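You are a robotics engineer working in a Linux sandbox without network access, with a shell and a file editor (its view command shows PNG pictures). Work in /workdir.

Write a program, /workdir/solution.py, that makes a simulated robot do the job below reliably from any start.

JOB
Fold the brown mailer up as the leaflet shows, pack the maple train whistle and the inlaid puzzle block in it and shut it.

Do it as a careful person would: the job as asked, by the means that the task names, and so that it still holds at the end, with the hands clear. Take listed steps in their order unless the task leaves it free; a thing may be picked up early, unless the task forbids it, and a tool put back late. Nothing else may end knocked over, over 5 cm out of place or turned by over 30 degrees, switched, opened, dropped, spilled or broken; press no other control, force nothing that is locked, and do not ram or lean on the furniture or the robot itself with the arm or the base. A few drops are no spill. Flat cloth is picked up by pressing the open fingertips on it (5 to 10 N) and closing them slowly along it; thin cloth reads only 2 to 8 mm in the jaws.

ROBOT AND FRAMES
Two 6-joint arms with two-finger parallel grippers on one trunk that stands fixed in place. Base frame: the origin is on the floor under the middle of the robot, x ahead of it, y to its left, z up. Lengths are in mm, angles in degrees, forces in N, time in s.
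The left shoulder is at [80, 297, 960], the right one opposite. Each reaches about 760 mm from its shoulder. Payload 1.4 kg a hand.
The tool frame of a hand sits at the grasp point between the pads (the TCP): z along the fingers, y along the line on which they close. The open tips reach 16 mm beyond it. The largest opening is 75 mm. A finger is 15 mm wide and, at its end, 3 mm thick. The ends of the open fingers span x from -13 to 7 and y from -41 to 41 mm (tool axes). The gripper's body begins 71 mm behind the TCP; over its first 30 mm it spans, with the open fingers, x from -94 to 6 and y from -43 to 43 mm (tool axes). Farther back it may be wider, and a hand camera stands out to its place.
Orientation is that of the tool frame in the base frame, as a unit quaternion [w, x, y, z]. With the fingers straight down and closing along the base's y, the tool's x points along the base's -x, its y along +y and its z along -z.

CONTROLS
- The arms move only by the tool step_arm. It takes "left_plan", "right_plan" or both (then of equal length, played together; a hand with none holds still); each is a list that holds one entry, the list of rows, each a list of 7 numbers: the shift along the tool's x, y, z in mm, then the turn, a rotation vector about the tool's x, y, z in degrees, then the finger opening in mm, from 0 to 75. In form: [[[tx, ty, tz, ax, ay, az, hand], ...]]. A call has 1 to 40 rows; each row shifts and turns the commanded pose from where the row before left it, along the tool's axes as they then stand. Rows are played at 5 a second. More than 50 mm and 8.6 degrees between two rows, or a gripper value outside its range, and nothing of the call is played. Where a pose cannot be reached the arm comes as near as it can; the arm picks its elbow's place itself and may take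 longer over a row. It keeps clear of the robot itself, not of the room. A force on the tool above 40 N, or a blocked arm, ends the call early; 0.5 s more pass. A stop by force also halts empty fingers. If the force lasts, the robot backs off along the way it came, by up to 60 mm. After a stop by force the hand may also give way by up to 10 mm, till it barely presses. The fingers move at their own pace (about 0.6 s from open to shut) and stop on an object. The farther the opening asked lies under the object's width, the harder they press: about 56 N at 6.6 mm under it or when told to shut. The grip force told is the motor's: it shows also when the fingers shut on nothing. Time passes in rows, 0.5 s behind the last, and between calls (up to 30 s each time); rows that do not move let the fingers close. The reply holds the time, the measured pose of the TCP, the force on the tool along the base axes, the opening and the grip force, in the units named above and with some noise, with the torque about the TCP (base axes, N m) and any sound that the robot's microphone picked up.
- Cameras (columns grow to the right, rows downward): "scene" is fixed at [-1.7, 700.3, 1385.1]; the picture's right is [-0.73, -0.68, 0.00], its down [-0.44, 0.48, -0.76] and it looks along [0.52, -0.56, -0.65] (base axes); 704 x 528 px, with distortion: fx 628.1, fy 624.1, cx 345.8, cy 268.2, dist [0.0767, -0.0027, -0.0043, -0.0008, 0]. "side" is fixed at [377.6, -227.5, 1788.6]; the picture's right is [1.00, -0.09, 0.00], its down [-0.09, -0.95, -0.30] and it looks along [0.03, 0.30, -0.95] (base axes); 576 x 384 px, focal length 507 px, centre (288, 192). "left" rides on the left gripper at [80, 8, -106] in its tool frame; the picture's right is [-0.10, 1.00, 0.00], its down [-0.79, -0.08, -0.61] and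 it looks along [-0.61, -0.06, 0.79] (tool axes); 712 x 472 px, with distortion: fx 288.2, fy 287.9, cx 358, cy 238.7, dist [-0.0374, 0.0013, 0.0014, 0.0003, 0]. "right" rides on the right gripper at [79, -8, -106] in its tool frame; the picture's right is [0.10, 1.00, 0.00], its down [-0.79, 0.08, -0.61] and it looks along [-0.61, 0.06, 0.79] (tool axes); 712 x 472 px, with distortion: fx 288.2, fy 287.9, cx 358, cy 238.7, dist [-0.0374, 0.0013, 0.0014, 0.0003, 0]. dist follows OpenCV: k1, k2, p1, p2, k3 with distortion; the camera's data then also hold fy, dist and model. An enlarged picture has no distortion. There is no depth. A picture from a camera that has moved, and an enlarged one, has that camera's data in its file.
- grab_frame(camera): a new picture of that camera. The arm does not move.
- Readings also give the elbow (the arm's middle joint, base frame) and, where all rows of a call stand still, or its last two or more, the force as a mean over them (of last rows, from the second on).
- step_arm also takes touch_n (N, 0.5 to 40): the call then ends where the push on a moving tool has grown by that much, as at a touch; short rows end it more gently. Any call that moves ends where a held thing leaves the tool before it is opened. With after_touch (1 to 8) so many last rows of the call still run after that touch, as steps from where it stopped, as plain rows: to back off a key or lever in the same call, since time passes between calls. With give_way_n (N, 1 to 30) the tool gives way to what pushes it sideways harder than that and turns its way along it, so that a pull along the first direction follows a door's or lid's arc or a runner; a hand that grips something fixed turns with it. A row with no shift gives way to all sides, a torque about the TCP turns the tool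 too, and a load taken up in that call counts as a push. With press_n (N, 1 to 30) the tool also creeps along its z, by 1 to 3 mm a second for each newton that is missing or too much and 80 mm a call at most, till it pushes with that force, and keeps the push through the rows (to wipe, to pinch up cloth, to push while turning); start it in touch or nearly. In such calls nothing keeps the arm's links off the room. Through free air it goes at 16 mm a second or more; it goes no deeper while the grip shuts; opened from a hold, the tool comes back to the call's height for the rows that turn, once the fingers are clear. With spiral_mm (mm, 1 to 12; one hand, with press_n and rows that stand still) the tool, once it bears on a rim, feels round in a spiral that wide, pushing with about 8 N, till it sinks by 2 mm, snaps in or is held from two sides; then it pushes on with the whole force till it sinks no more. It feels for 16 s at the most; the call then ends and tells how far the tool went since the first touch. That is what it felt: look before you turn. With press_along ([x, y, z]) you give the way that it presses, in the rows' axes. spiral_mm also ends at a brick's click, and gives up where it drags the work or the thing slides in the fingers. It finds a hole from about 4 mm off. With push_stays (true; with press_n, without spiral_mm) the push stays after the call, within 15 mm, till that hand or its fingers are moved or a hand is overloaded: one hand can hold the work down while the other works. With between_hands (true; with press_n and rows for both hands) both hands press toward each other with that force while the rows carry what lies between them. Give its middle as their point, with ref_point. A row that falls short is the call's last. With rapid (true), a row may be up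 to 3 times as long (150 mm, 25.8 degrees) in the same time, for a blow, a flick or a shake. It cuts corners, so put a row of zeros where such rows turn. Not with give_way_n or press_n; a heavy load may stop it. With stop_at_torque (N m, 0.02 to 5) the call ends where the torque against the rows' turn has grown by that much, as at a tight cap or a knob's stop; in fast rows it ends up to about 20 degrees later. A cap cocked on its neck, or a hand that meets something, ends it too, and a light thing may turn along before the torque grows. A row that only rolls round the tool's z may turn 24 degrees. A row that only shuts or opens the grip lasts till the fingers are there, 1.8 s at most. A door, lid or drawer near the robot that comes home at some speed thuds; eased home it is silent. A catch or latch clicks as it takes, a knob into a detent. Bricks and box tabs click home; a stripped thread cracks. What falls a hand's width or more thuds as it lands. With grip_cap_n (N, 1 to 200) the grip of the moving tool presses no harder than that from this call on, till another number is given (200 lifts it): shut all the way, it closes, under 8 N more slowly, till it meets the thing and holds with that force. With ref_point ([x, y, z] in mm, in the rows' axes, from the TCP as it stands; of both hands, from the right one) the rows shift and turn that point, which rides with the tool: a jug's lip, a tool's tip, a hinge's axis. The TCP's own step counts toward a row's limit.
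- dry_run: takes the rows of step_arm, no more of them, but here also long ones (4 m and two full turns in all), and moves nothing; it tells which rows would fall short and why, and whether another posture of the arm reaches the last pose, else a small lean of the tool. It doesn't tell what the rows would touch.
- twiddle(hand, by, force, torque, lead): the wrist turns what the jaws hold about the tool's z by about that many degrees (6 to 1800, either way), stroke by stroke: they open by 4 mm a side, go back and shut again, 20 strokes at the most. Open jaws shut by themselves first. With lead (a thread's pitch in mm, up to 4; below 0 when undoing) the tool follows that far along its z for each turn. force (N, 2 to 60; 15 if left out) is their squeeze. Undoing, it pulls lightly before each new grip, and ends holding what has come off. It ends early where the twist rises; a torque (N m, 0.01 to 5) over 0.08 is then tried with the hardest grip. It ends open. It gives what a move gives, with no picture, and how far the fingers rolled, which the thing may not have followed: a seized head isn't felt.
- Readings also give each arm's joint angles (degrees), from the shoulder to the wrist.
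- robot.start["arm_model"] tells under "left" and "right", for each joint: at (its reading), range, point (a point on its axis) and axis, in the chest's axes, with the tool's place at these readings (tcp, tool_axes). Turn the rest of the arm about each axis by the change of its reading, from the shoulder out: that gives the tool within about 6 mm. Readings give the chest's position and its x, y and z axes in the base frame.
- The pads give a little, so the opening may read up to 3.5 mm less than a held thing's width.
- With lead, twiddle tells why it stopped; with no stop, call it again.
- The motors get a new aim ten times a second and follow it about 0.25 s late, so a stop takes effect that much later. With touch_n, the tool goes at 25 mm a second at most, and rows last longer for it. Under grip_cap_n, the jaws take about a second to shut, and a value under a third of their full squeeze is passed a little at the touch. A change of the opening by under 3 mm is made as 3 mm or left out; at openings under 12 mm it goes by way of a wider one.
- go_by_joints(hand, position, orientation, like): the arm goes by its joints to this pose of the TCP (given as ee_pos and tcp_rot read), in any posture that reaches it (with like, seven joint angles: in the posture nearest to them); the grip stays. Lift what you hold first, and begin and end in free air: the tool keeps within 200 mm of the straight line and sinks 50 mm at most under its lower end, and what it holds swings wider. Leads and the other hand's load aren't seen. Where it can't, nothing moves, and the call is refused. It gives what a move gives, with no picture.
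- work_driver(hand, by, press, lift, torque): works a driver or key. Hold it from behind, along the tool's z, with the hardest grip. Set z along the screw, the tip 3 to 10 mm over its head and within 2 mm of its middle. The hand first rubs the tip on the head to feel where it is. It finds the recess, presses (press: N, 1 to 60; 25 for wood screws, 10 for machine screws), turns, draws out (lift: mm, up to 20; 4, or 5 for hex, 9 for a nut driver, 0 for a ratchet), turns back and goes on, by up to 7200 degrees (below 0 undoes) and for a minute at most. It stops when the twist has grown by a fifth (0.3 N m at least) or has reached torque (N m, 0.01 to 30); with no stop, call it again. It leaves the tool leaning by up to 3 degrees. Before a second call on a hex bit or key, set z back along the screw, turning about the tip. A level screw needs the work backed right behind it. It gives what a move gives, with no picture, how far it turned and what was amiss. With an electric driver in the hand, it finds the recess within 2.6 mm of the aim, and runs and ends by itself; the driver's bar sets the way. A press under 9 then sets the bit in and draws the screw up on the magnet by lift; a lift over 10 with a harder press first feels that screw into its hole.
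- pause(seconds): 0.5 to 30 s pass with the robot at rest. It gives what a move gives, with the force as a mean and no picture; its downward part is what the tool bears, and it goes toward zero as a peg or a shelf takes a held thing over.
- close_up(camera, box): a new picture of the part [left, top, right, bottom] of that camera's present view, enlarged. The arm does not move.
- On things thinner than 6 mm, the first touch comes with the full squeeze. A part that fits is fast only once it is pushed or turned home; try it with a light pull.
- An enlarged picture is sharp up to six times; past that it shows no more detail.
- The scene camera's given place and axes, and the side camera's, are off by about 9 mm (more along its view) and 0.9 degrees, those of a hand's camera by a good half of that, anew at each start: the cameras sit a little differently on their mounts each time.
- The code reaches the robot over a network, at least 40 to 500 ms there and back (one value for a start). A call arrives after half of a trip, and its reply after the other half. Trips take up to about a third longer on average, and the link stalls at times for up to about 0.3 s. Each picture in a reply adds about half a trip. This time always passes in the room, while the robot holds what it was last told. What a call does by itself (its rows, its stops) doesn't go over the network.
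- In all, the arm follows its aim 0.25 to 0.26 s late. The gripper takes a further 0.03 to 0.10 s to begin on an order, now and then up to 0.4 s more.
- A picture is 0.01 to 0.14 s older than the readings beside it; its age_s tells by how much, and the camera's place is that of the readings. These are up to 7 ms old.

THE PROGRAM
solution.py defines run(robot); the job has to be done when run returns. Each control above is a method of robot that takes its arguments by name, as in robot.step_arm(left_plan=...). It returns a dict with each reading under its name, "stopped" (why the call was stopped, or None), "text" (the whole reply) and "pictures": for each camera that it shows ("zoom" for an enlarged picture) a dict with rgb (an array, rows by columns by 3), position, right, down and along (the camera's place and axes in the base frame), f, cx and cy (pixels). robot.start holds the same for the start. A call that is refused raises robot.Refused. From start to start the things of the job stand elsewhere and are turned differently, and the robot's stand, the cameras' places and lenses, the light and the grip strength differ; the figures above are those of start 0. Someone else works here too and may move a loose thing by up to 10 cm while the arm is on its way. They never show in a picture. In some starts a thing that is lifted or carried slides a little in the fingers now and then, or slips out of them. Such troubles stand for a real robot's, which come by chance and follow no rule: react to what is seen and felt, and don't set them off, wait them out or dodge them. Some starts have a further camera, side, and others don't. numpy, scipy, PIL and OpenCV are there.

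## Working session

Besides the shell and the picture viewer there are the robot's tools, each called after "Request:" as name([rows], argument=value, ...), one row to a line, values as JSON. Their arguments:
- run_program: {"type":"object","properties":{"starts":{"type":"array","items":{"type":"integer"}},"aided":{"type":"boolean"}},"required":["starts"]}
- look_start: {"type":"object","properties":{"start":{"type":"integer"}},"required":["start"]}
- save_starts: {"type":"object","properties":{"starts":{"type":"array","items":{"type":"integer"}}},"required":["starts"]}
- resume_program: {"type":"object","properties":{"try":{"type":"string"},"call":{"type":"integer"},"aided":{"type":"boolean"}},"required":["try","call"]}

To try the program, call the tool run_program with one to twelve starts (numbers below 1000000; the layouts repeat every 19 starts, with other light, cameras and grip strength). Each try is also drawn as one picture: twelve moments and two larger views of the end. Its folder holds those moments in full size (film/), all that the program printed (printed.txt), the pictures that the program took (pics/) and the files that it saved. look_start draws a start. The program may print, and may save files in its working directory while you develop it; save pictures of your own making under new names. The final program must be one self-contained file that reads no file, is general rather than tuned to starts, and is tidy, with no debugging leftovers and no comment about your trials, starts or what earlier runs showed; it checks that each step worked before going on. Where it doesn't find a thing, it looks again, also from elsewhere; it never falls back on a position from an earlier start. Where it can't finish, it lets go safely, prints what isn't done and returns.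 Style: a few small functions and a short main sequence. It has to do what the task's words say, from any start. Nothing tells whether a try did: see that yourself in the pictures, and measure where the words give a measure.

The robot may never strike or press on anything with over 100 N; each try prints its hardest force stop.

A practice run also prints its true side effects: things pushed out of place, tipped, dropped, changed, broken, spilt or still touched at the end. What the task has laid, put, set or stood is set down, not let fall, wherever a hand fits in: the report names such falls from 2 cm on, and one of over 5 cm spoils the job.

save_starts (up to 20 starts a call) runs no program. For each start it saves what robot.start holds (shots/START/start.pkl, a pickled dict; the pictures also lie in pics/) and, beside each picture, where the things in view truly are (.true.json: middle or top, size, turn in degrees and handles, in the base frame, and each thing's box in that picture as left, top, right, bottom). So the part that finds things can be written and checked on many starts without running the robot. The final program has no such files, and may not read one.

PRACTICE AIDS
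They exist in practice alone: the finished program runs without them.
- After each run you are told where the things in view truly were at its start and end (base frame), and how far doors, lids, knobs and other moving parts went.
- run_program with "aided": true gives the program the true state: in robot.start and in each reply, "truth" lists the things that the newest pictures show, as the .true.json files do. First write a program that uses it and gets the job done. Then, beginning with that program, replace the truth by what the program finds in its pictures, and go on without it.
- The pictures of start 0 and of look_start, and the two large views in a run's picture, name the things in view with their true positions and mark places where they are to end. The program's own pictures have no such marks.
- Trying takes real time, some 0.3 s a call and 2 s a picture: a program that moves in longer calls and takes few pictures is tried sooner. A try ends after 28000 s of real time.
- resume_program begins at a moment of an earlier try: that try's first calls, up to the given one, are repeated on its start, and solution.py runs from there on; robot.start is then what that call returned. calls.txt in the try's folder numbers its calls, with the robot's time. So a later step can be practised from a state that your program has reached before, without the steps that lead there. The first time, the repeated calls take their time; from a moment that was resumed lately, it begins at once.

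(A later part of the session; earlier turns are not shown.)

Request:
resume_program(try="033_start9", call=59)

```text
start 9: the program ran to its end; ended at 148 s after 6 calls; force stops 0; side effects: toy mailer left back ear is still touched; picture: runs/034_start9/film.png
truly, at the start (base frame, mm): brown mailer middle [409.0, 166.0, 741.0], turned -82.0 degrees; maple train whistle middle [441.0, -247.0, 752.0], turned -82.0 degrees; brown mailer inside top [413.0, 167.0, 743.0], turned -82.0 degrees; inlaid puzzle block middle [528.0, -239.0, 752.0], turned -89.0 degrees; brown mailer front wall middle [322.0, 154.0, 741.0], turned to 0.0 degrees (shut 90.0, open 0.0); brown mailer right front ear middle [340.0, 34.0, 741.0], turned to -0.0 degrees (shut 90.0, open 0.0); brown mailer left front ear middle [305.0, 274.0, 741.0], turned to -0.0 degrees (shut 90.0, open 0.0); brown mailer right outer wall middle [427.0, 40.0, 741.0], turned to -0.0 degrees (shut 90.0, open 0.0); brown mailer right wall top middle [432.0, 7.0, 741.0], turned to 0.0 degrees (shut 90.0, open 0.0); brown mailer left outer wall middle [390.0, 293.0, 741.0], turned to -0.0 degrees (shut 90.0, open 0.0); brown mailer back wall middle [497.0, 179.0, 741.0], turned to -0.0 degrees (shut 90.0, open 0.0); brown mailer right inner wall middle [437.0, -25.0, 741.0], turned to 0.0 degrees (shut 90.0, open 0.0); brown mailer left wall top middle [386.0, 326.0, 741.0], turned to 0.0 degrees (shut 90.0, open 0.0); brown mailer right back ear middle [513.0, 59.0, 741.0], turned to 0.0 degrees (shut 90.0, open 0.0); brown mailer left inner wall middle [381.0, 357.0, 741.0], turned to 0.0 degrees (shut 90.0, open 0.0); brown mailer left back ear middle [478.0, 299.0, 741.0], turned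 to 0.0 degrees (shut 90.0, open 0.0)
truly, at the end (base frame, mm): brown mailer middle [322.0, 160.0, 742.0], turned -82.0 degrees; maple train whistle middle [441.0, -247.0, 752.0], turned -82.0 degrees; brown mailer inside top [326.0, 160.0, 744.0], turned -82.0 degrees; inlaid puzzle block middle [528.0, -239.0, 752.0], turned -89.0 degrees; brown mailer left back ear middle [370.0, 288.0, 769.0], turned to 16.3 degrees (shut 90.0, open 0.0); brown mailer left outer wall middle [303.0, 286.0, 742.0], turned to 0.6 degrees (shut 90.0, open 0.0); brown mailer left wall top middle [298.0, 319.0, 742.0], turned to 0.0 degrees (shut 90.0, open 0.0); brown mailer left lid wing middle [422.0, 285.0, 844.0], turned to 0.2 degrees (shut 90.0, open 0.0); brown mailer left inner wall middle [294.0, 351.0, 742.0], turned to 0.0 degrees (shut 90.0, open 0.0); brown mailer back wall middle [395.0, 171.0, 768.0], turned to 59.9 degrees (shut 90.0, open 0.0); brown mailer lid middle [437.0, 178.0, 844.0], turned to 0.8 degrees (shut 90.0, open 0.0); brown mailer left front ear middle [218.0, 267.0, 742.0], turned to 0.1 degrees (shut 90.0, open 0.0); brown mailer front wall middle [234.0, 147.0, 743.0], turned to 0.6 degrees (shut 90.0, open 0.0); brown mailer tuck flap middle [477.0, 184.0, 916.0], turned to -0.0 degrees (shut 90.0, open 0.0); brown mailer right back ear middle [411.0, 51.0, 768.0], turned to 0.1 degrees (shut 90.0, open 0.0); brown mailer right lid wing middle [453.0, 70.0, 846.0], turned to 0.0 degrees (shut 90.0, open 0.0)
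truly, parts that move: brown mailer front wall turns from 90 (shut) to 0 (open) degrees: 0 at the start, 0 to 0.6 on the way, 0.6 at the end; brown mailer right front ear turns from 90 (shut) to 0 (open) degrees: -0 at the start, -0 to -0 on the way, -0 at the end; brown mailer left front ear turns from 90 (shut) to 0 (open) degrees: -0 at the start, -0 to 0.1 on the way, 0.1 at the end; brown mailer right outer wall turns from 90 (shut) to 0 (open) degrees: -0 at the start, -0 to -0 on the way, -0 at the end; brown mailer right wall top turns from 90 (shut) to 0 (open) degrees: 0 at the start, 0 to 0 on the way, 0 at the end; brown mailer left outer wall turns from 90 (shut) to 0 (open) degrees: -0 at the start, -0 to 0.6 on the way, 0.6 at the end; brown mailer back wall turns from 90 (shut) to 0 (open) degrees: -0 at the start, -0 to 59.9 on the way, 59.9 at the end; brown mailer right inner wall turns from 90 (shut) to 0 (open) degrees: 0 at the start, 0 to 0 on the way, 0 at the end
5.8 9.0
5.8 8.9
14.5 3.2
5.4 7.3
```

```bash
cd /workdir; python3 dev/mont.py -c 3 -w 640 --gamma 0.7
```

```text
/workdir/runs/034_start9 3
```

View /workdir/my/m.png

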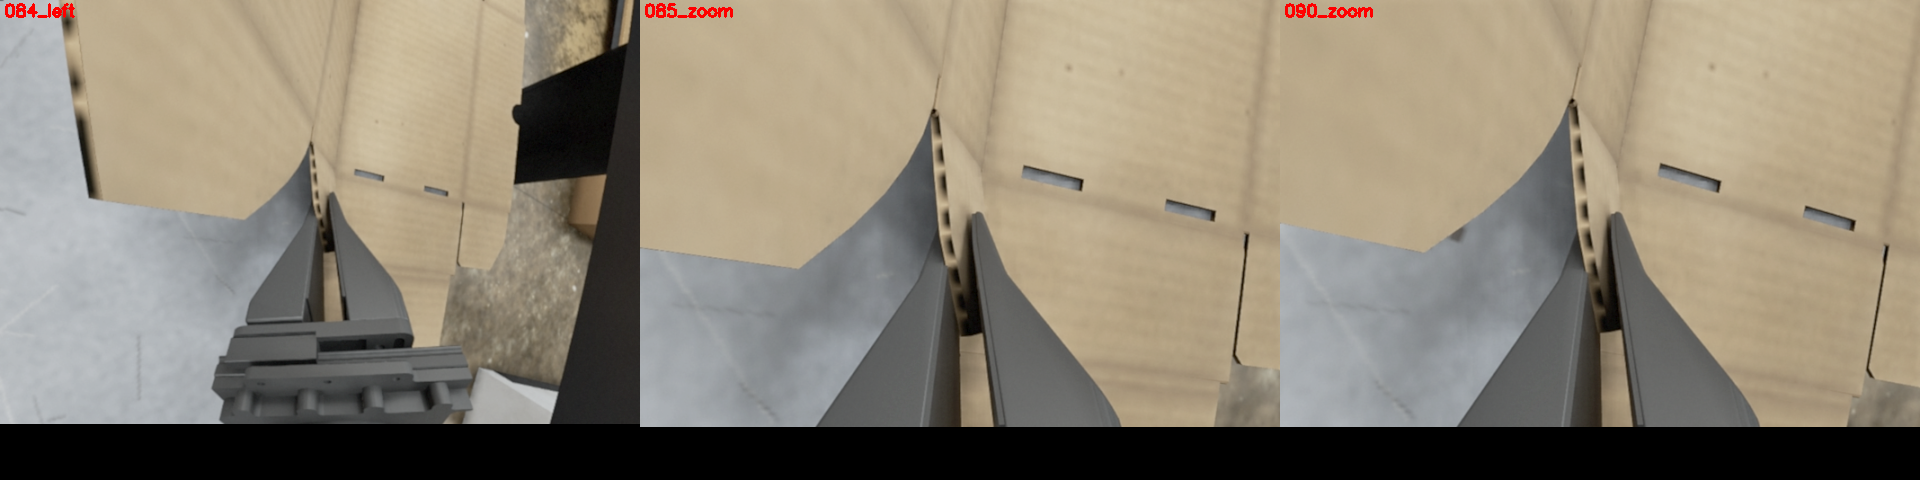

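```bash
cd /workdir; ls; wc -l src/*.py dev/*.py; ls runs | tail -5
```

```text
dev
my
pics
runs
shots
solution.py
src
start0
    73 src/a_geometry.py
    77 src/b_arm.py
   101 src/c_mailer.py
   189 src/d_vision.py
   140 src/e_rig.py
   132 src/f_moves.py
     9 dev/build.py
   722 dev/core.py
     4 dev/dry.py
    52 dev/exp.py
    65 dev/geo.py
    19 dev/grid.py
    96 dev/harness.py
    14 dev/layouts.py
   145 dev/lib.py
   107 dev/model.py
    15 dev/mont.py
    29 dev/plan.py
     9 dev/t1.py
     4 dev/t10.py
    20 dev/t11.py
     6 dev/t12.py
    15 dev/t13.py
    21 dev/t2.py
    31 dev/t3.py
    13 dev/t4.py
    24 dev/t5.py
    21 dev/t6.py
    13 dev/t7.py
    12 dev/t8.py
    16 dev/t9.py
    17 dev/top.py
    54 dev/vis0.py
  2265 total
030_start9
031_start9
032_start9
033_start9
034_start9
```

```bash
cd /workdir; cat src/a_*.py src/b_*.py src/c_*.py
```

```text
"""Fold a roll-end mailer (FEFCO 0427), pack a whistle and a puzzle block in it and shut it.

Lengths are in mm, angles in degrees, forces in N; a pose is a 4 x 4 matrix. The mailer's own frame
lies on the table under the middle of its floor, x toward the lid and y to the left.
"""
from dataclasses import dataclass, replace
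from functools import cache

import cv2
import numpy as np
from scipy.ndimage import gaussian_filter1d, map_coordinates
from scipy.spatial.transform import Rotation

X, Y, Z = np.eye(3)
TABLE = 740.0


class Unfinished(Exception):
    """A step that could not be made to work."""


# ---------------------------------------------------------------- geometry

def vec(*values):
    return np.array(values, float)


def unit(v):
    return v / np.linalg.norm(v, axis=-1, keepdims=True)


def turn(axis, angle):
    return Rotation.from_rotvec(np.asarray(axis, float) * angle, degrees=True).as_matrix()


def pose(position=(0, 0, 0), rotation=np.eye(3)):
    matrix = np.eye(4)
    matrix[:3, :3], matrix[:3, 3] = rotation, position
    return matrix


def inverse(matrix):
    return pose(-matrix[:3, :3].T @ matrix[:3, 3], matrix[:3, :3].T)


def apply(matrix, points):
    return np.asarray(points, float) @ matrix[:3, :3].T + matrix[:3, 3]


def from_twist(twist):
    return pose(twist[:3], turn(twist[3:], 1))


def to_twist(matrix):
    return np.r_[matrix[:3, 3], Rotation.from_matrix(matrix[:3, :3]).as_rotvec(degrees=True)]


def axes_from(z, x):
    y = unit(np.cross(z, x))
    return np.column_stack([np.cross(y, unit(z)), y, unit(z)])


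def aim(heading, pitch, roll=0):
    """Tool axes with the fingers toward a heading, pitched below level; unrolled, they close sideways."""
    return turn(Z, heading) @ turn(Y, pitch - 90) @ np.diag([-1.0, 1, -1]) @ turn(Z, roll)


def cos_sin(angle):
    return np.cos(np.radians(angle)), np.sin(np.radians(angle))


def wrapped(angle, period=360):
    return (angle + period / 2) % period - period / 2
# ---------------------------------------------------------------- arm kinematics

LEFT, RIGHT = 1, -1
HAND = {LEFT: "left", RIGHT: "right"}
UPPER_ARM, FOREARM, ELBOW_BEND, WRIST_LINK = 264.0, 252.2, 13.77, 74.0
WRIST = vec(-44, 0, -166.3)                      # the wrist's centre in the tool frame
JOINT_LOW, JOINT_HIGH = vec(-147, -87, 30, -87, 3, -117), vec(172, 117, 174, 87, 177, 117)
STIFFNESS = vec(80, 80, 80, 12, 12, 12)          # N m / rad
FRICTION_LAG = vec(0.17, 0.58, 0.2, 0.15, 0.3, 0.3)
SAG = vec(0, 0.14, 0, 0.3, 0.7, 0.5) / 100       # hidden bend for each mm of the gripper's lever
FINGERTIP = vec(5, 0, 15.5)


def shoulder(side):
    return vec(60, 300 * side, 960)


def linkage(side, joints):
    """A point on each joint's axis, these axes, and the tool's pose."""
    forward = vec(*cos_sin(-side * joints[0]), 0)
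    across = np.cross(Z, forward)

    def along(lean):
        return np.dot(cos_sin(lean), (Z, forward))

    upper, fore, hand = np.cumsum(joints[1:4])
    root = shoulder(side) + 20 * forward
    elbow = root + UPPER_ARM * along(upper)
    bend = elbow + FOREARM * along(fore - ELBOW_BEND)
    wrist = bend + WRIST_LINK * along(hand)
    fingers = np.dot(cos_sin(side * (joints[4] - 90)), (along(hand), across))
    tool = axes_from(fingers, along(hand + 90)) @ turn(Z, -side * joints[5])
    points = np.array([shoulder(side), root, elbow, bend, wrist, wrist])
    axes = np.array([-side * Z, across, across, across, side * along(hand - 90), -side * fingers])
    return points, axes, pose(wrist - tool @ WRIST, tool)


def solve_joints(side, tool):
    """Joint angles for a tool pose; out of reach, the elbow's angle comes out below its limit."""
    wrist = apply(tool, WRIST) - shoulder(side)
    heading = np.degrees(np.arctan2(wrist[1], wrist[0]))
    forward, fingers = vec(*cos_sin(heading), 0), tool[:3, 2]
    hand = (np.degrees(np.arctan2(fingers @ forward, fingers[2])) + 45) % 360 - 45
    rise, run = cos_sin(hand)
    out, up = wrist @ forward - 20 - WRIST_LINK * run, wrist[2] - WRIST_LINK * rise
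    stretch = (out ** 2 + up ** 2 - UPPER_ARM ** 2 - FOREARM ** 2) / (2 * UPPER_ARM * FOREARM)
    elbow = np.arccos(np.clip(stretch, -1, 1))
    upper = np.degrees(np.arctan2(out, up) - np.arctan2(FOREARM * np.sin(elbow), UPPER_ARM + FOREARM * np.cos(elbow)))
    elbow = np.degrees(elbow) + ELBOW_BEND
    yaw = np.degrees(np.arcsin(np.clip(fingers @ np.cross(Z, forward), -1, 1)))
    unrolled = forward * rise - Z * run
    roll = np.degrees(np.arctan2(np.cross(unrolled, tool[:3, 0]) @ fingers, unrolled @ tool[:3, 0]))
    return vec(-side * heading, upper, elbow, hand - upper - elbow, 90 + side * yaw, -side * roll)


def joint_torques(side, joints, force, point):
    """Torques (N mm) with which the joints exert a force at a point given in the tool frame."""
    points, axes, tool = linkage(side, joints)
    return np.cross(axes, apply(tool, point) - points) @ force


def sag(side, joints):
    return SAG * joint_torques(side, joints, -Z, (-40, 0, -100))


def true_pose(side, joints, errors):
    """Where the tool is at these readings; errors are six joint offsets and a shift."""
    return pose(errors[6:9]) @ linkage(side, joints + errors[:6] + sag(side, joints))[2]


def readings_for(side, tool, errors):
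    joints = solve_joints(side, pose(-errors[6:9]) @ tool) - errors[:6]
    return joints - sag(side, joints)


def joint_margin(joints):
    return min((joints - JOINT_LOW).min(), (JOINT_HIGH - joints).min())
# ---------------------------------------------------------------- the mailer's shape

BOARD = 3.0


@dataclass
class Panel:
    parent: str
    hinge: np.ndarray      # a point on the crease, in the flat blank
    axis: np.ndarray
    corners: np.ndarray    # convex outline in the flat blank, counter-clockwise


def make_panels():
    def panel(parent, hinge, axis, corners):
        hull = cv2.convexHull(np.float32(corners))[:, 0]
        return Panel(parent, vec(*hinge, BOARD / 2), axis, hull.astype(float))

    def mirrored(corners, sx, sy):
        return [(sx * x, sy * y) for x, y in corners]

    def wide(corners):
        return corners + mirrored(corners, 1, -1)

    def long(corners, side):
        return mirrored(corners, 1, side) + mirrored(corners, -1, side)

    ear = [(62, 95), (116, 95), (114, 125.5), (100, 150.3), (66, 150.3), (62, 147)]
    wing = [(121.5, 88), (227, 88), (209.5, 137.5), (170.5, 137.5), (154, 129.5), (141, 121), (132, 113),
            (126, 105), (122.3, 96)]
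    panels = {
        "floor": panel("", (0, 0), X, wide([(59, 98.2), (-59, 98.2)])),
        "front": panel("floor", (-59, 0), Y, wide([(-59, 95.7), (-118.3, 95.7)])),
        "back": panel("floor", (59, 0), -Y, wide([(59, 95.7), (118.5, 95.7)])),
        "lid": panel("back", (118.3, 0), -Y, wide([(118.5, 88), (233.7, 88)])),
        "tuck": panel("lid", (233.7, 0), -Y, wide([(233.7, 82.7), (264, 82.7), (276, 80), (284, 71), (286.5, 60)])),
    }
    for side, name in HAND.items():
        for part, parent, crease, corners in (
                ("outer", "floor", 98.2, long([(60.6, 98.2), (60.6, 157.5)], side)),
                ("rim", f"{name} outer", 157.3, long([(56.6, 157.5), (56.6, 164)], side)),
                ("inner", f"{name} rim", 164, long([(56.3, 164), (53.6, 222)], side)),
                ("front ear", "front", 95, mirrored(ear, -1, side)),
                ("back ear", "back", 95, mirrored(ear, 1, side)),
                ("wing", "lid", 87.7, mirrored(wing, 1, side))):
            panels[f"{name} {part}"] = panel(parent, (0, side * crease), side * X, corners)
    return panels


PANELS = make_panels()
HINGES = list(PANELS)[1:]


def panel_poses(place, angles):
    """For each panel, the pose that takes it from the flat blank to where it now is."""
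    poses = {"floor": place}
    for name in HINGES:
        panel = PANELS[name]
        fold = turn(panel.axis, angles[name])
        poses[name] = poses[panel.parent] @ pose(panel.hinge - fold @ panel.hinge, fold)
    return poses


def carried_by(name):
    """The hinges between a panel and the floor."""
    return [] if name == "floor" else [name] + carried_by(PANELS[name].parent)


def edge_normals(corners):
    edges = np.roll(corners, -1, 0) - corners
    return unit(np.column_stack([edges[:, 1], -edges[:, 0]]))


NORMALS = {name: edge_normals(panel.corners) for name, panel in PANELS.items()}


def outside_by(name, points):
    """How far points of the flat blank's plane lie outside a panel (below zero: inside)."""
    return (points[..., :2] @ NORMALS[name].T - (PANELS[name].corners * NORMALS[name]).sum(1)).max(-1)


def outline_samples(spacing=4.0):
    """Points along all panels' borders: (panel, point, outward normal, the crease it lies on or '')."""
    samples = []
    for name, panel in PANELS.items():
        for start, end, normal in zip(panel.corners, np.roll(panel.corners, -1, 0), NORMALS[name]):
            count = max(1, int(np.linalg.norm(end - start) / spacing))
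            for point in start + np.outer((np.arange(count) + 0.5) / count, end - start):
                joined = [other for other in PANELS if outside_by(other, point + normal) < 0.3 and other != name]
                crease = max(joined + [name], key=list(PANELS).index) if joined else ""
                if name.endswith("inner") and abs(point[1]) > 221 and 19 < abs(point[0]) < 43:
                    point = point + 3 * normal
                if not (name == "front" and point[0] < -118 and abs(point[1]) < 12):
                    samples.append((name, (*point, 0), (*normal, 0), crease))
    for x in np.r_[-41:-20:spacing, 21:42:spacing]:
        for y, inward in ((89.7, 1), (94.6, -1), (-89.7, -1), (-94.6, 1)):
            samples.append(("floor", (x, y, 0), (0, inward, 0), ""))
    return [np.array(column) for column in zip(*samples)]


SAMPLE_PANEL, SAMPLE_POINT, SAMPLE_NORMAL, SAMPLE_CREASE = outline_samples()
```

```bash
cd /workdir; cat src/d_*.py src/e_*.py
```

```text
# ---------------------------------------------------------------- pictures

class Picture:
    """A camera's picture, with the arm's readings if the camera rides on a hand."""

    def __init__(self, camera, data, arm=None):
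        self.camera, self.data, self.side = camera, data, arm and arm.side
        self.nominal = pose(data["position"], axes_from(vec(*data["along"]), vec(*data["right"])))
        if arm:
            self.joints, self.mount = arm.joints, inverse(arm.reading) @ self.nominal
        self.rgb = cv2.GaussianBlur(data["rgb"].astype(np.float32), (0, 0), 0.6)
        red, green, blue = self.rgb.transpose(2, 0, 1)
        self.tan = red - blue + 0.15 * green
        dark = (self.rgb.max(2) < 95) & (red - blue < 0.22 * red + 6)
        solid = cv2.morphologyEx(np.uint8(dark), cv2.MORPH_OPEN, np.ones((9, 9)))
        self.blocked = cv2.dilate(solid, np.ones((9, 9)))

    def place(self, errors):
        if self.side:
            return true_pose(self.side, self.joints, errors) @ self.mount @ from_twist(errors[9:])
        return self.nominal @ from_twist(errors)

    def pixels(self, local):
        """Pixels of points given in the camera's frame."""
        depth = np.maximum(local[..., 2], 1e-3)
        x, y = local[..., 0] / depth, local[..., 1] / depth
        k1, k2, p1, p2, k3 = self.data.get("dist", np.zeros(5))
        r2 = np.minimum(x * x + y * y, 4)
        gain = 1 + r2 * (k1 + r2 * (k2 + r2 * k3))
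        x, y = x * gain + 2 * p1 * x * y + p2 * (r2 + 2 * x * x), y * gain + p1 * (r2 + 2 * y * y) + 2 * p2 * x * y
        return np.stack([self.data["cx"] + self.data["f"] * x,
                         self.data["cy"] + self.data.get("fy", self.data["f"]) * y], -1)

    def holds(self, pixels, border=4):
        return ((pixels > border) & (pixels < vec(*self.tan.shape[::-1]) - 1 - border)).all(-1)


def sample(image, pixels, order=1):
    return map_coordinates(image, [pixels[..., 1], pixels[..., 0]], order=order, mode="nearest")


@dataclass
class Outline:
    """The border points of the mailer that a camera should see."""
    index: np.ndarray
    points: np.ndarray
    pixels: np.ndarray
    normals: np.ndarray


def visible_outline(picture, camera, poses, angles):
    eye = camera[:3, 3]
    points, outward = np.zeros((2, len(SAMPLE_PANEL), 3))
    along, seen = np.zeros_like(points), np.zeros(len(points), bool)
    folded = np.isin(SAMPLE_CREASE, [name for name in HINGES if angles[name] > 40])
    for name, panel in poses.items():
        mine = SAMPLE_PANEL == name
        local = apply(inverse(panel), eye)
        inner_face = local[2] > BOARD / 2
        points[mine] = apply(panel, SAMPLE_POINT[mine] + Z * BOARD * inner_face)
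        outward[mine] = SAMPLE_NORMAL[mine] @ panel[:3, :3].T
        along[mine] = np.cross(panel[:3, 2], outward[mine])
        facing = abs(unit(local - SAMPLE_POINT[mine])[:, 2]) > 0.12
        seen[mine] = facing & ((SAMPLE_CREASE[mine] == "") | (folded[mine] & ~inner_face))
    for name, panel in poses.items():
        local, start = apply(inverse(panel), eye), apply(inverse(panel), points)
        share = (BOARD / 2 - start[:, 2]) / (local[2] - start[:, 2] + 1e-9)
        hit = start + share[:, None] * (local - start)
        seen &= (SAMPLE_PANEL == name) | (share < 0) | (share > 1) | (outside_by(name, hit) > 0.5)
    back = inverse(camera)
    pixels = picture.pixels(apply(back, points))
    seen &= picture.holds(pixels) & (apply(back, points)[:, 2] > 30)
    index = np.flatnonzero(seen)
    index = index[sample(picture.blocked, pixels[index], 0) == 0]
    points, pixels = points[index], pixels[index]
    tangents = picture.pixels(apply(back, points + along[index])) - pixels
    normals = unit(tangents[:, ::-1] * (1, -1))
    normals *= np.sign(((picture.pixels(apply(back, points + outward[index])) - pixels) * normals).sum(1))[:, None]
    return Outline(index, points, pixels, normals)


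def edge_offsets(picture, outline, reach):
    """For each outline point, how far along its normal the board's face ends, and whether it clearly does."""
    steps = np.arange(-reach - 3, reach + 3.1, 0.5)
    line = outline.pixels[:, None] + steps[:, None] * outline.normals[:, None]
    profile = sample(picture.tan, line)
    drop = -2 * gaussian_filter1d(profile, 1.5 if reach < 10 else 3, axis=1, order=1)
    drop = np.maximum(drop, -0.5 * drop * (reach < 10))
    drop *= (sample(picture.blocked, line, 0) == 0) & picture.holds(line, 1) & (abs(steps) <= reach)
    best = np.clip((drop * np.exp(-0.5 * (steps / reach) ** 2)).argmax(1), 1, len(steps) - 2)
    before, peak, after = (drop[np.arange(len(best)), best + k] for k in (-1, 0, 1))
    offsets = steps[best] + 0.25 * np.clip((before - after) / (before - 2 * peak + after - 1e-9), -1, 1)
    return offsets, peak > 4


# ---------------------------------------------------------------- what is known from the pictures

ARM_DOUBT = vec(0.5, 0.8, 0.8, 3, 1.3, 2.5, 15, 8, 5, 3.5, 3.5, 5, 0.4, 0.4, 0.4)
FIXED_CAMERA_DOUBT = vec(6, 6, 12, 0.6, 0.6, 0.6)
SHAKE = vec(0.8, 0.8, 0.8, 0.15, 0.15, 0.15)     # what the arm's model leaves unexplained in one picture


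class Belief:
    """A Gaussian estimate of the arms' and cameras' errors, the mailer's place and its crease angles."""

    def __init__(self):
        doubts = {"left": ARM_DOUBT, "right": ARM_DOUBT, "scene": FIXED_CAMERA_DOUBT, "side": FIXED_CAMERA_DOUBT,
                  "shake": SHAKE, "place": vec(15, 15, 2), **{name: vec(0.05) for name in HINGES}}
        ends = np.cumsum([len(doubt) for doubt in doubts.values()])
        self.slots = {name: np.arange(end - len(doubts[name]), end) for name, end in zip(doubts, ends)}
        self.mean = np.zeros(ends[-1])
        self.covariance = np.diag(np.concatenate(list(doubts.values())) ** 2)

    def __getitem__(self, name):
        values = self.mean[self.slots[name]]
        return values if len(values) > 1 else values[0]

    def doubt(self, name):
        return np.sqrt(np.diag(self.covariance)[self.slots[name]])

    def reset(self, name, value, doubt):
        slots = self.slots[name]
        self.mean[slots] = value
        self.covariance[slots, :] = self.covariance[:, slots] = 0
        self.covariance[slots, slots] = np.square(doubt)

    def loosen(self, name, doubt):
        self.covariance[self.slots[name], self.slots[name]] += np.square(doubt)

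    @property
    def place(self):
        x, y, heading = self["place"]
        return pose((x, y, TABLE), turn(Z, heading))

    @property
    def angles(self):
        return {name: self[name] for name in HINGES}

    def camera(self, picture):
        return picture.place(self[picture.camera]) @ from_twist(self["shake"])

    def outline(self, picture):
        return visible_outline(picture, self.camera(picture), panel_poses(self.place, self.angles), self.angles)

    def slopes(self, picture, outline):
        """How far each outline point moves along its normal for a unit change of each unknown."""
        camera, errors = self.camera(picture), self[picture.camera]
        local = apply(inverse(camera), outline.points)
        by_local = np.stack([((picture.pixels(local + 0.01 * axis) - outline.pixels) * outline.normals).sum(1) / 0.01
                             for axis in (X, Y, Z)], 1)
        by_world = by_local @ camera[:3, :3].T

        def by_turning(axis, centre):
            return np.radians((np.cross(axis, outline.points - centre) * by_world).sum(1))

        slopes = np.zeros((len(local), len(self.mean)))
        by_camera = -np.hstack([by_local, np.radians(np.cross(local, by_local))])
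        back = inverse(picture.place(errors))
        twists = [to_twist(back @ picture.place(errors + 0.01 * change)) / 0.01 for change in np.eye(len(errors))]
        slopes[:, self.slots[picture.camera]] = by_camera @ np.transpose(twists)
        slopes[:, self.slots["shake"]] = by_camera
        slopes[:, self.slots["place"]] = np.column_stack([by_world[:, :2], by_turning(Z, self.place[:3, 3])])
        for name, panel in panel_poses(self.place, self.angles).items():
            if name != "floor":
                moved = np.isin(SAMPLE_PANEL[outline.index], [other for other in PANELS if name in carried_by(other)])
                slopes[:, self.slots[name][0]] = moved * by_turning(panel[:3, :3] @ PANELS[name].axis,
                                                                    apply(panel, PANELS[name].hinge))
        return slopes

    def refine(self, picture):
        """Fit the outline to a picture's edges; gives the outline and which of its points found their edge."""
        self.reset("shake", 0, SHAKE)
        prior, information = self.mean.copy(), np.linalg.inv(self.covariance)
        for reach in (40, 26, 16, 10, 6, 4, 3, 3):
            outline = self.outline(picture)
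            slopes = self.slopes(picture, outline)
            offsets, clear = edge_offsets(picture, outline, reach)
            spread = np.sqrt((slopes @ self.covariance * slopes).sum(1))
            if len(spread) and reach > 3 * np.percentile(spread, 95) + 6:
                continue
            change = np.zeros_like(prior)
            for scale in np.maximum(0.5, reach / vec(3, 3, 4, 6, 8, 8)):
                misses = offsets - slopes @ change
                weights = clear / (1 + (misses / scale) ** 2) ** 2 / (3 * scale) ** 2
                total = information + slopes.T @ (slopes * weights[:, None])
                change = np.linalg.solve(total, slopes.T @ (weights * offsets) + information @ (prior - self.mean))
            self.mean += change
        self.covariance = np.linalg.inv(total)
        return outline, clear & (abs(misses) < 1.2)
# ---------------------------------------------------------------- moving the arms

@dataclass
class Way:
    """A waypoint: the tool's true pose, the opening, and a force for the fingertips to exert there."""
    tool: np.ndarray
    opening: float
    push: tuple = (0, 0, 0)

    def shifted(self, shift):
        return replace(self, tool=pose(shift) @ self.tool, push=(0, 0, 0))

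    def within(self, frame):
        """This waypoint, given in a frame, in the base frame."""
        return Way(frame @ self.tool, self.opening, frame[:3, :3] @ vec(*self.push))

    def toward(self, other, share):
        twist = to_twist(inverse(self.tool) @ other.tool)
        tool = self.tool @ from_twist(share * twist)
        tip = (1 - share) * apply(self.tool, FINGERTIP) + share * apply(other.tool, FINGERTIP)
        tool[:3, 3] += tip - apply(tool, FINGERTIP)
        return Way(tool, (1 - share) * self.opening + share * other.opening,
                   (1 - share) * vec(*self.push) + share * vec(*other.push))


def steps_between(start, end, pace, turn_pace):
    twist = to_twist(inverse(start) @ end)
    return int(np.ceil(max(np.linalg.norm(twist[:3]) / pace, np.linalg.norm(twist[3:]) / turn_pace, 1e-3)))


class Arm:
    """One arm: its last readings, the waypoint it is bound for and the command that takes it there."""

    def __init__(self, side, belief, reply):
        self.side, self.name, self.belief = side, HAND[side], belief
        self.read(reply)
        self.opening = min(self.width, 75.0)
        self.trim = np.zeros(6)
        self.restart()

    def read(self, reply):
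        w, x, y, z = reply[f"{self.name}_tcp_rot"]
        self.reading = pose(reply[f"{self.name}_ee_pos"], Rotation.from_quat([x, y, z, w]).as_matrix())
        self.joints = solve_joints(self.side, self.reading)
        self.width = reply[f"{self.name}_gripper_width"]
        self.force = vec(*reply.get(f"{self.name}_mean force", reply[f"{self.name}_contact_force"]))

    def restart(self):
        """Take the present readings for the command, as the robot does after a stop."""
        self.command, self.goal, self.push = self.joints, self.joints, (0, 0, 0)
        self.heading = np.zeros(6)

    def tool_at(self, joints):
        return true_pose(self.side, joints, self.belief[self.name])

    def joints_for(self, tool):
        return readings_for(self.side, tool, self.belief[self.name])

    @property
    def tool(self):
        return self.tool_at(self.joints)

    @property
    def way(self):
        return Way(self.tool_at(self.goal), self.opening, self.push)

    def command_for(self, way):
        """Joint command for the next waypoint, ahead of it by the friction's lag and the springs' give."""
        joints = np.clip(self.joints_for(way.tool), JOINT_LOW, JOINT_HIGH)
        self.heading = np.clip(self.heading + (joints - self.goal) / 0.25, -1, 1)
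        self.goal, self.push, self.opening = joints, way.push, way.opening
        give = np.degrees(joint_torques(self.side, joints, vec(*way.push), FINGERTIP) / 1000 / STIFFNESS)
        return np.clip(joints + give + FRICTION_LAG * self.heading + self.trim, JOINT_LOW, JOINT_HIGH)


class Rig:
    """The robot: both arms, the cameras and what has been learnt from them."""

    def __init__(self, robot):
        self.robot, self.belief = robot, Belief()
        self.arms = {side: Arm(side, self.belief, robot.start) for side in HAND}
        self.left, self.right = self.arms[LEFT], self.arms[RIGHT]
        self.heard = ""
        self.far_end = 600.0                     # beyond this x the leaflet may stand

    def call(self, control, **arguments):
        reply = getattr(self.robot, control)(**arguments)
        if "left_ee_pos" in reply:
            self.heard += reply["text"]
            for arm in self.arms.values():
                arm.read(reply)
        return reply

    def picture(self, camera):
        data = self.call("grab_frame", camera=camera)["pictures"][camera]
        return Picture(camera, data, {arm.name: arm for arm in self.arms.values()}.get(camera))

    def look(self, camera):
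        return self.belief.refine(self.picture(camera))

    def move(self, paths, pace=35, rest=1, **options):
        """Play the waypoints of one or both arms together, at so many mm a row."""
        rows = {arm: [] for arm in paths}
        for leg in range(max(map(len, paths.values()))):
            spans = {arm: (arm.way, path[min(leg, len(path) - 1)]) for arm, path in paths.items()}
            count = max(steps_between(start.tool, end.tool, pace, min(7, pace / 2)) for start, end in spans.values())
            for step in range(1, count + 1):
                self.add_rows(rows, {arm: start.toward(end, step / count) for arm, (start, end) in spans.items()})
        for arm in rows:
            rows[arm] += [[0.0] * 6 + [float(arm.opening)]] * rest
        for first in range(0, max(map(len, rows.values())), 40):
            plans = {f"{arm.name}_plan": [rows[arm][first:first + 40]] for arm in rows}
            reply = self.call("step_arm", **plans, **options)
            if reply["stopped"] or "out of reach" in reply["text"]:
                for arm in rows:
                    arm.restart()
                return False
        return True

    @staticmethod
    def add_rows(rows, ways):
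        spans = {arm: (arm.command, arm.command_for(way)) for arm, way in ways.items()}
        count = max(steps_between(linkage(arm.side, start)[2], linkage(arm.side, end)[2], 45, 8)
                    for arm, (start, end) in spans.items())
        for arm, (start, end) in spans.items():
            tools = [linkage(arm.side, joints)[2] for joints in np.linspace(start, end, count + 1)]
            rows[arm] += [[*to_twist(inverse(before) @ after).tolist(), float(arm.opening)]
                          for before, after in zip(tools, tools[1:])]
            arm.command = end

    def settle(self, *arms, within=1.2):
        """In free air, correct the commands until the fingertips read where they are bound."""
        for _ in range(4):
            off = [arm for arm in arms
                   if np.linalg.norm(apply(arm.tool, FINGERTIP) - apply(arm.way.tool, FINGERTIP)) > within]
            if not off:
                return
            for arm in off:
                arm.trim = np.clip(arm.trim + 0.8 * (arm.goal - arm.joints), -3, 3)
            self.move({arm: [arm.way] for arm in off})
```

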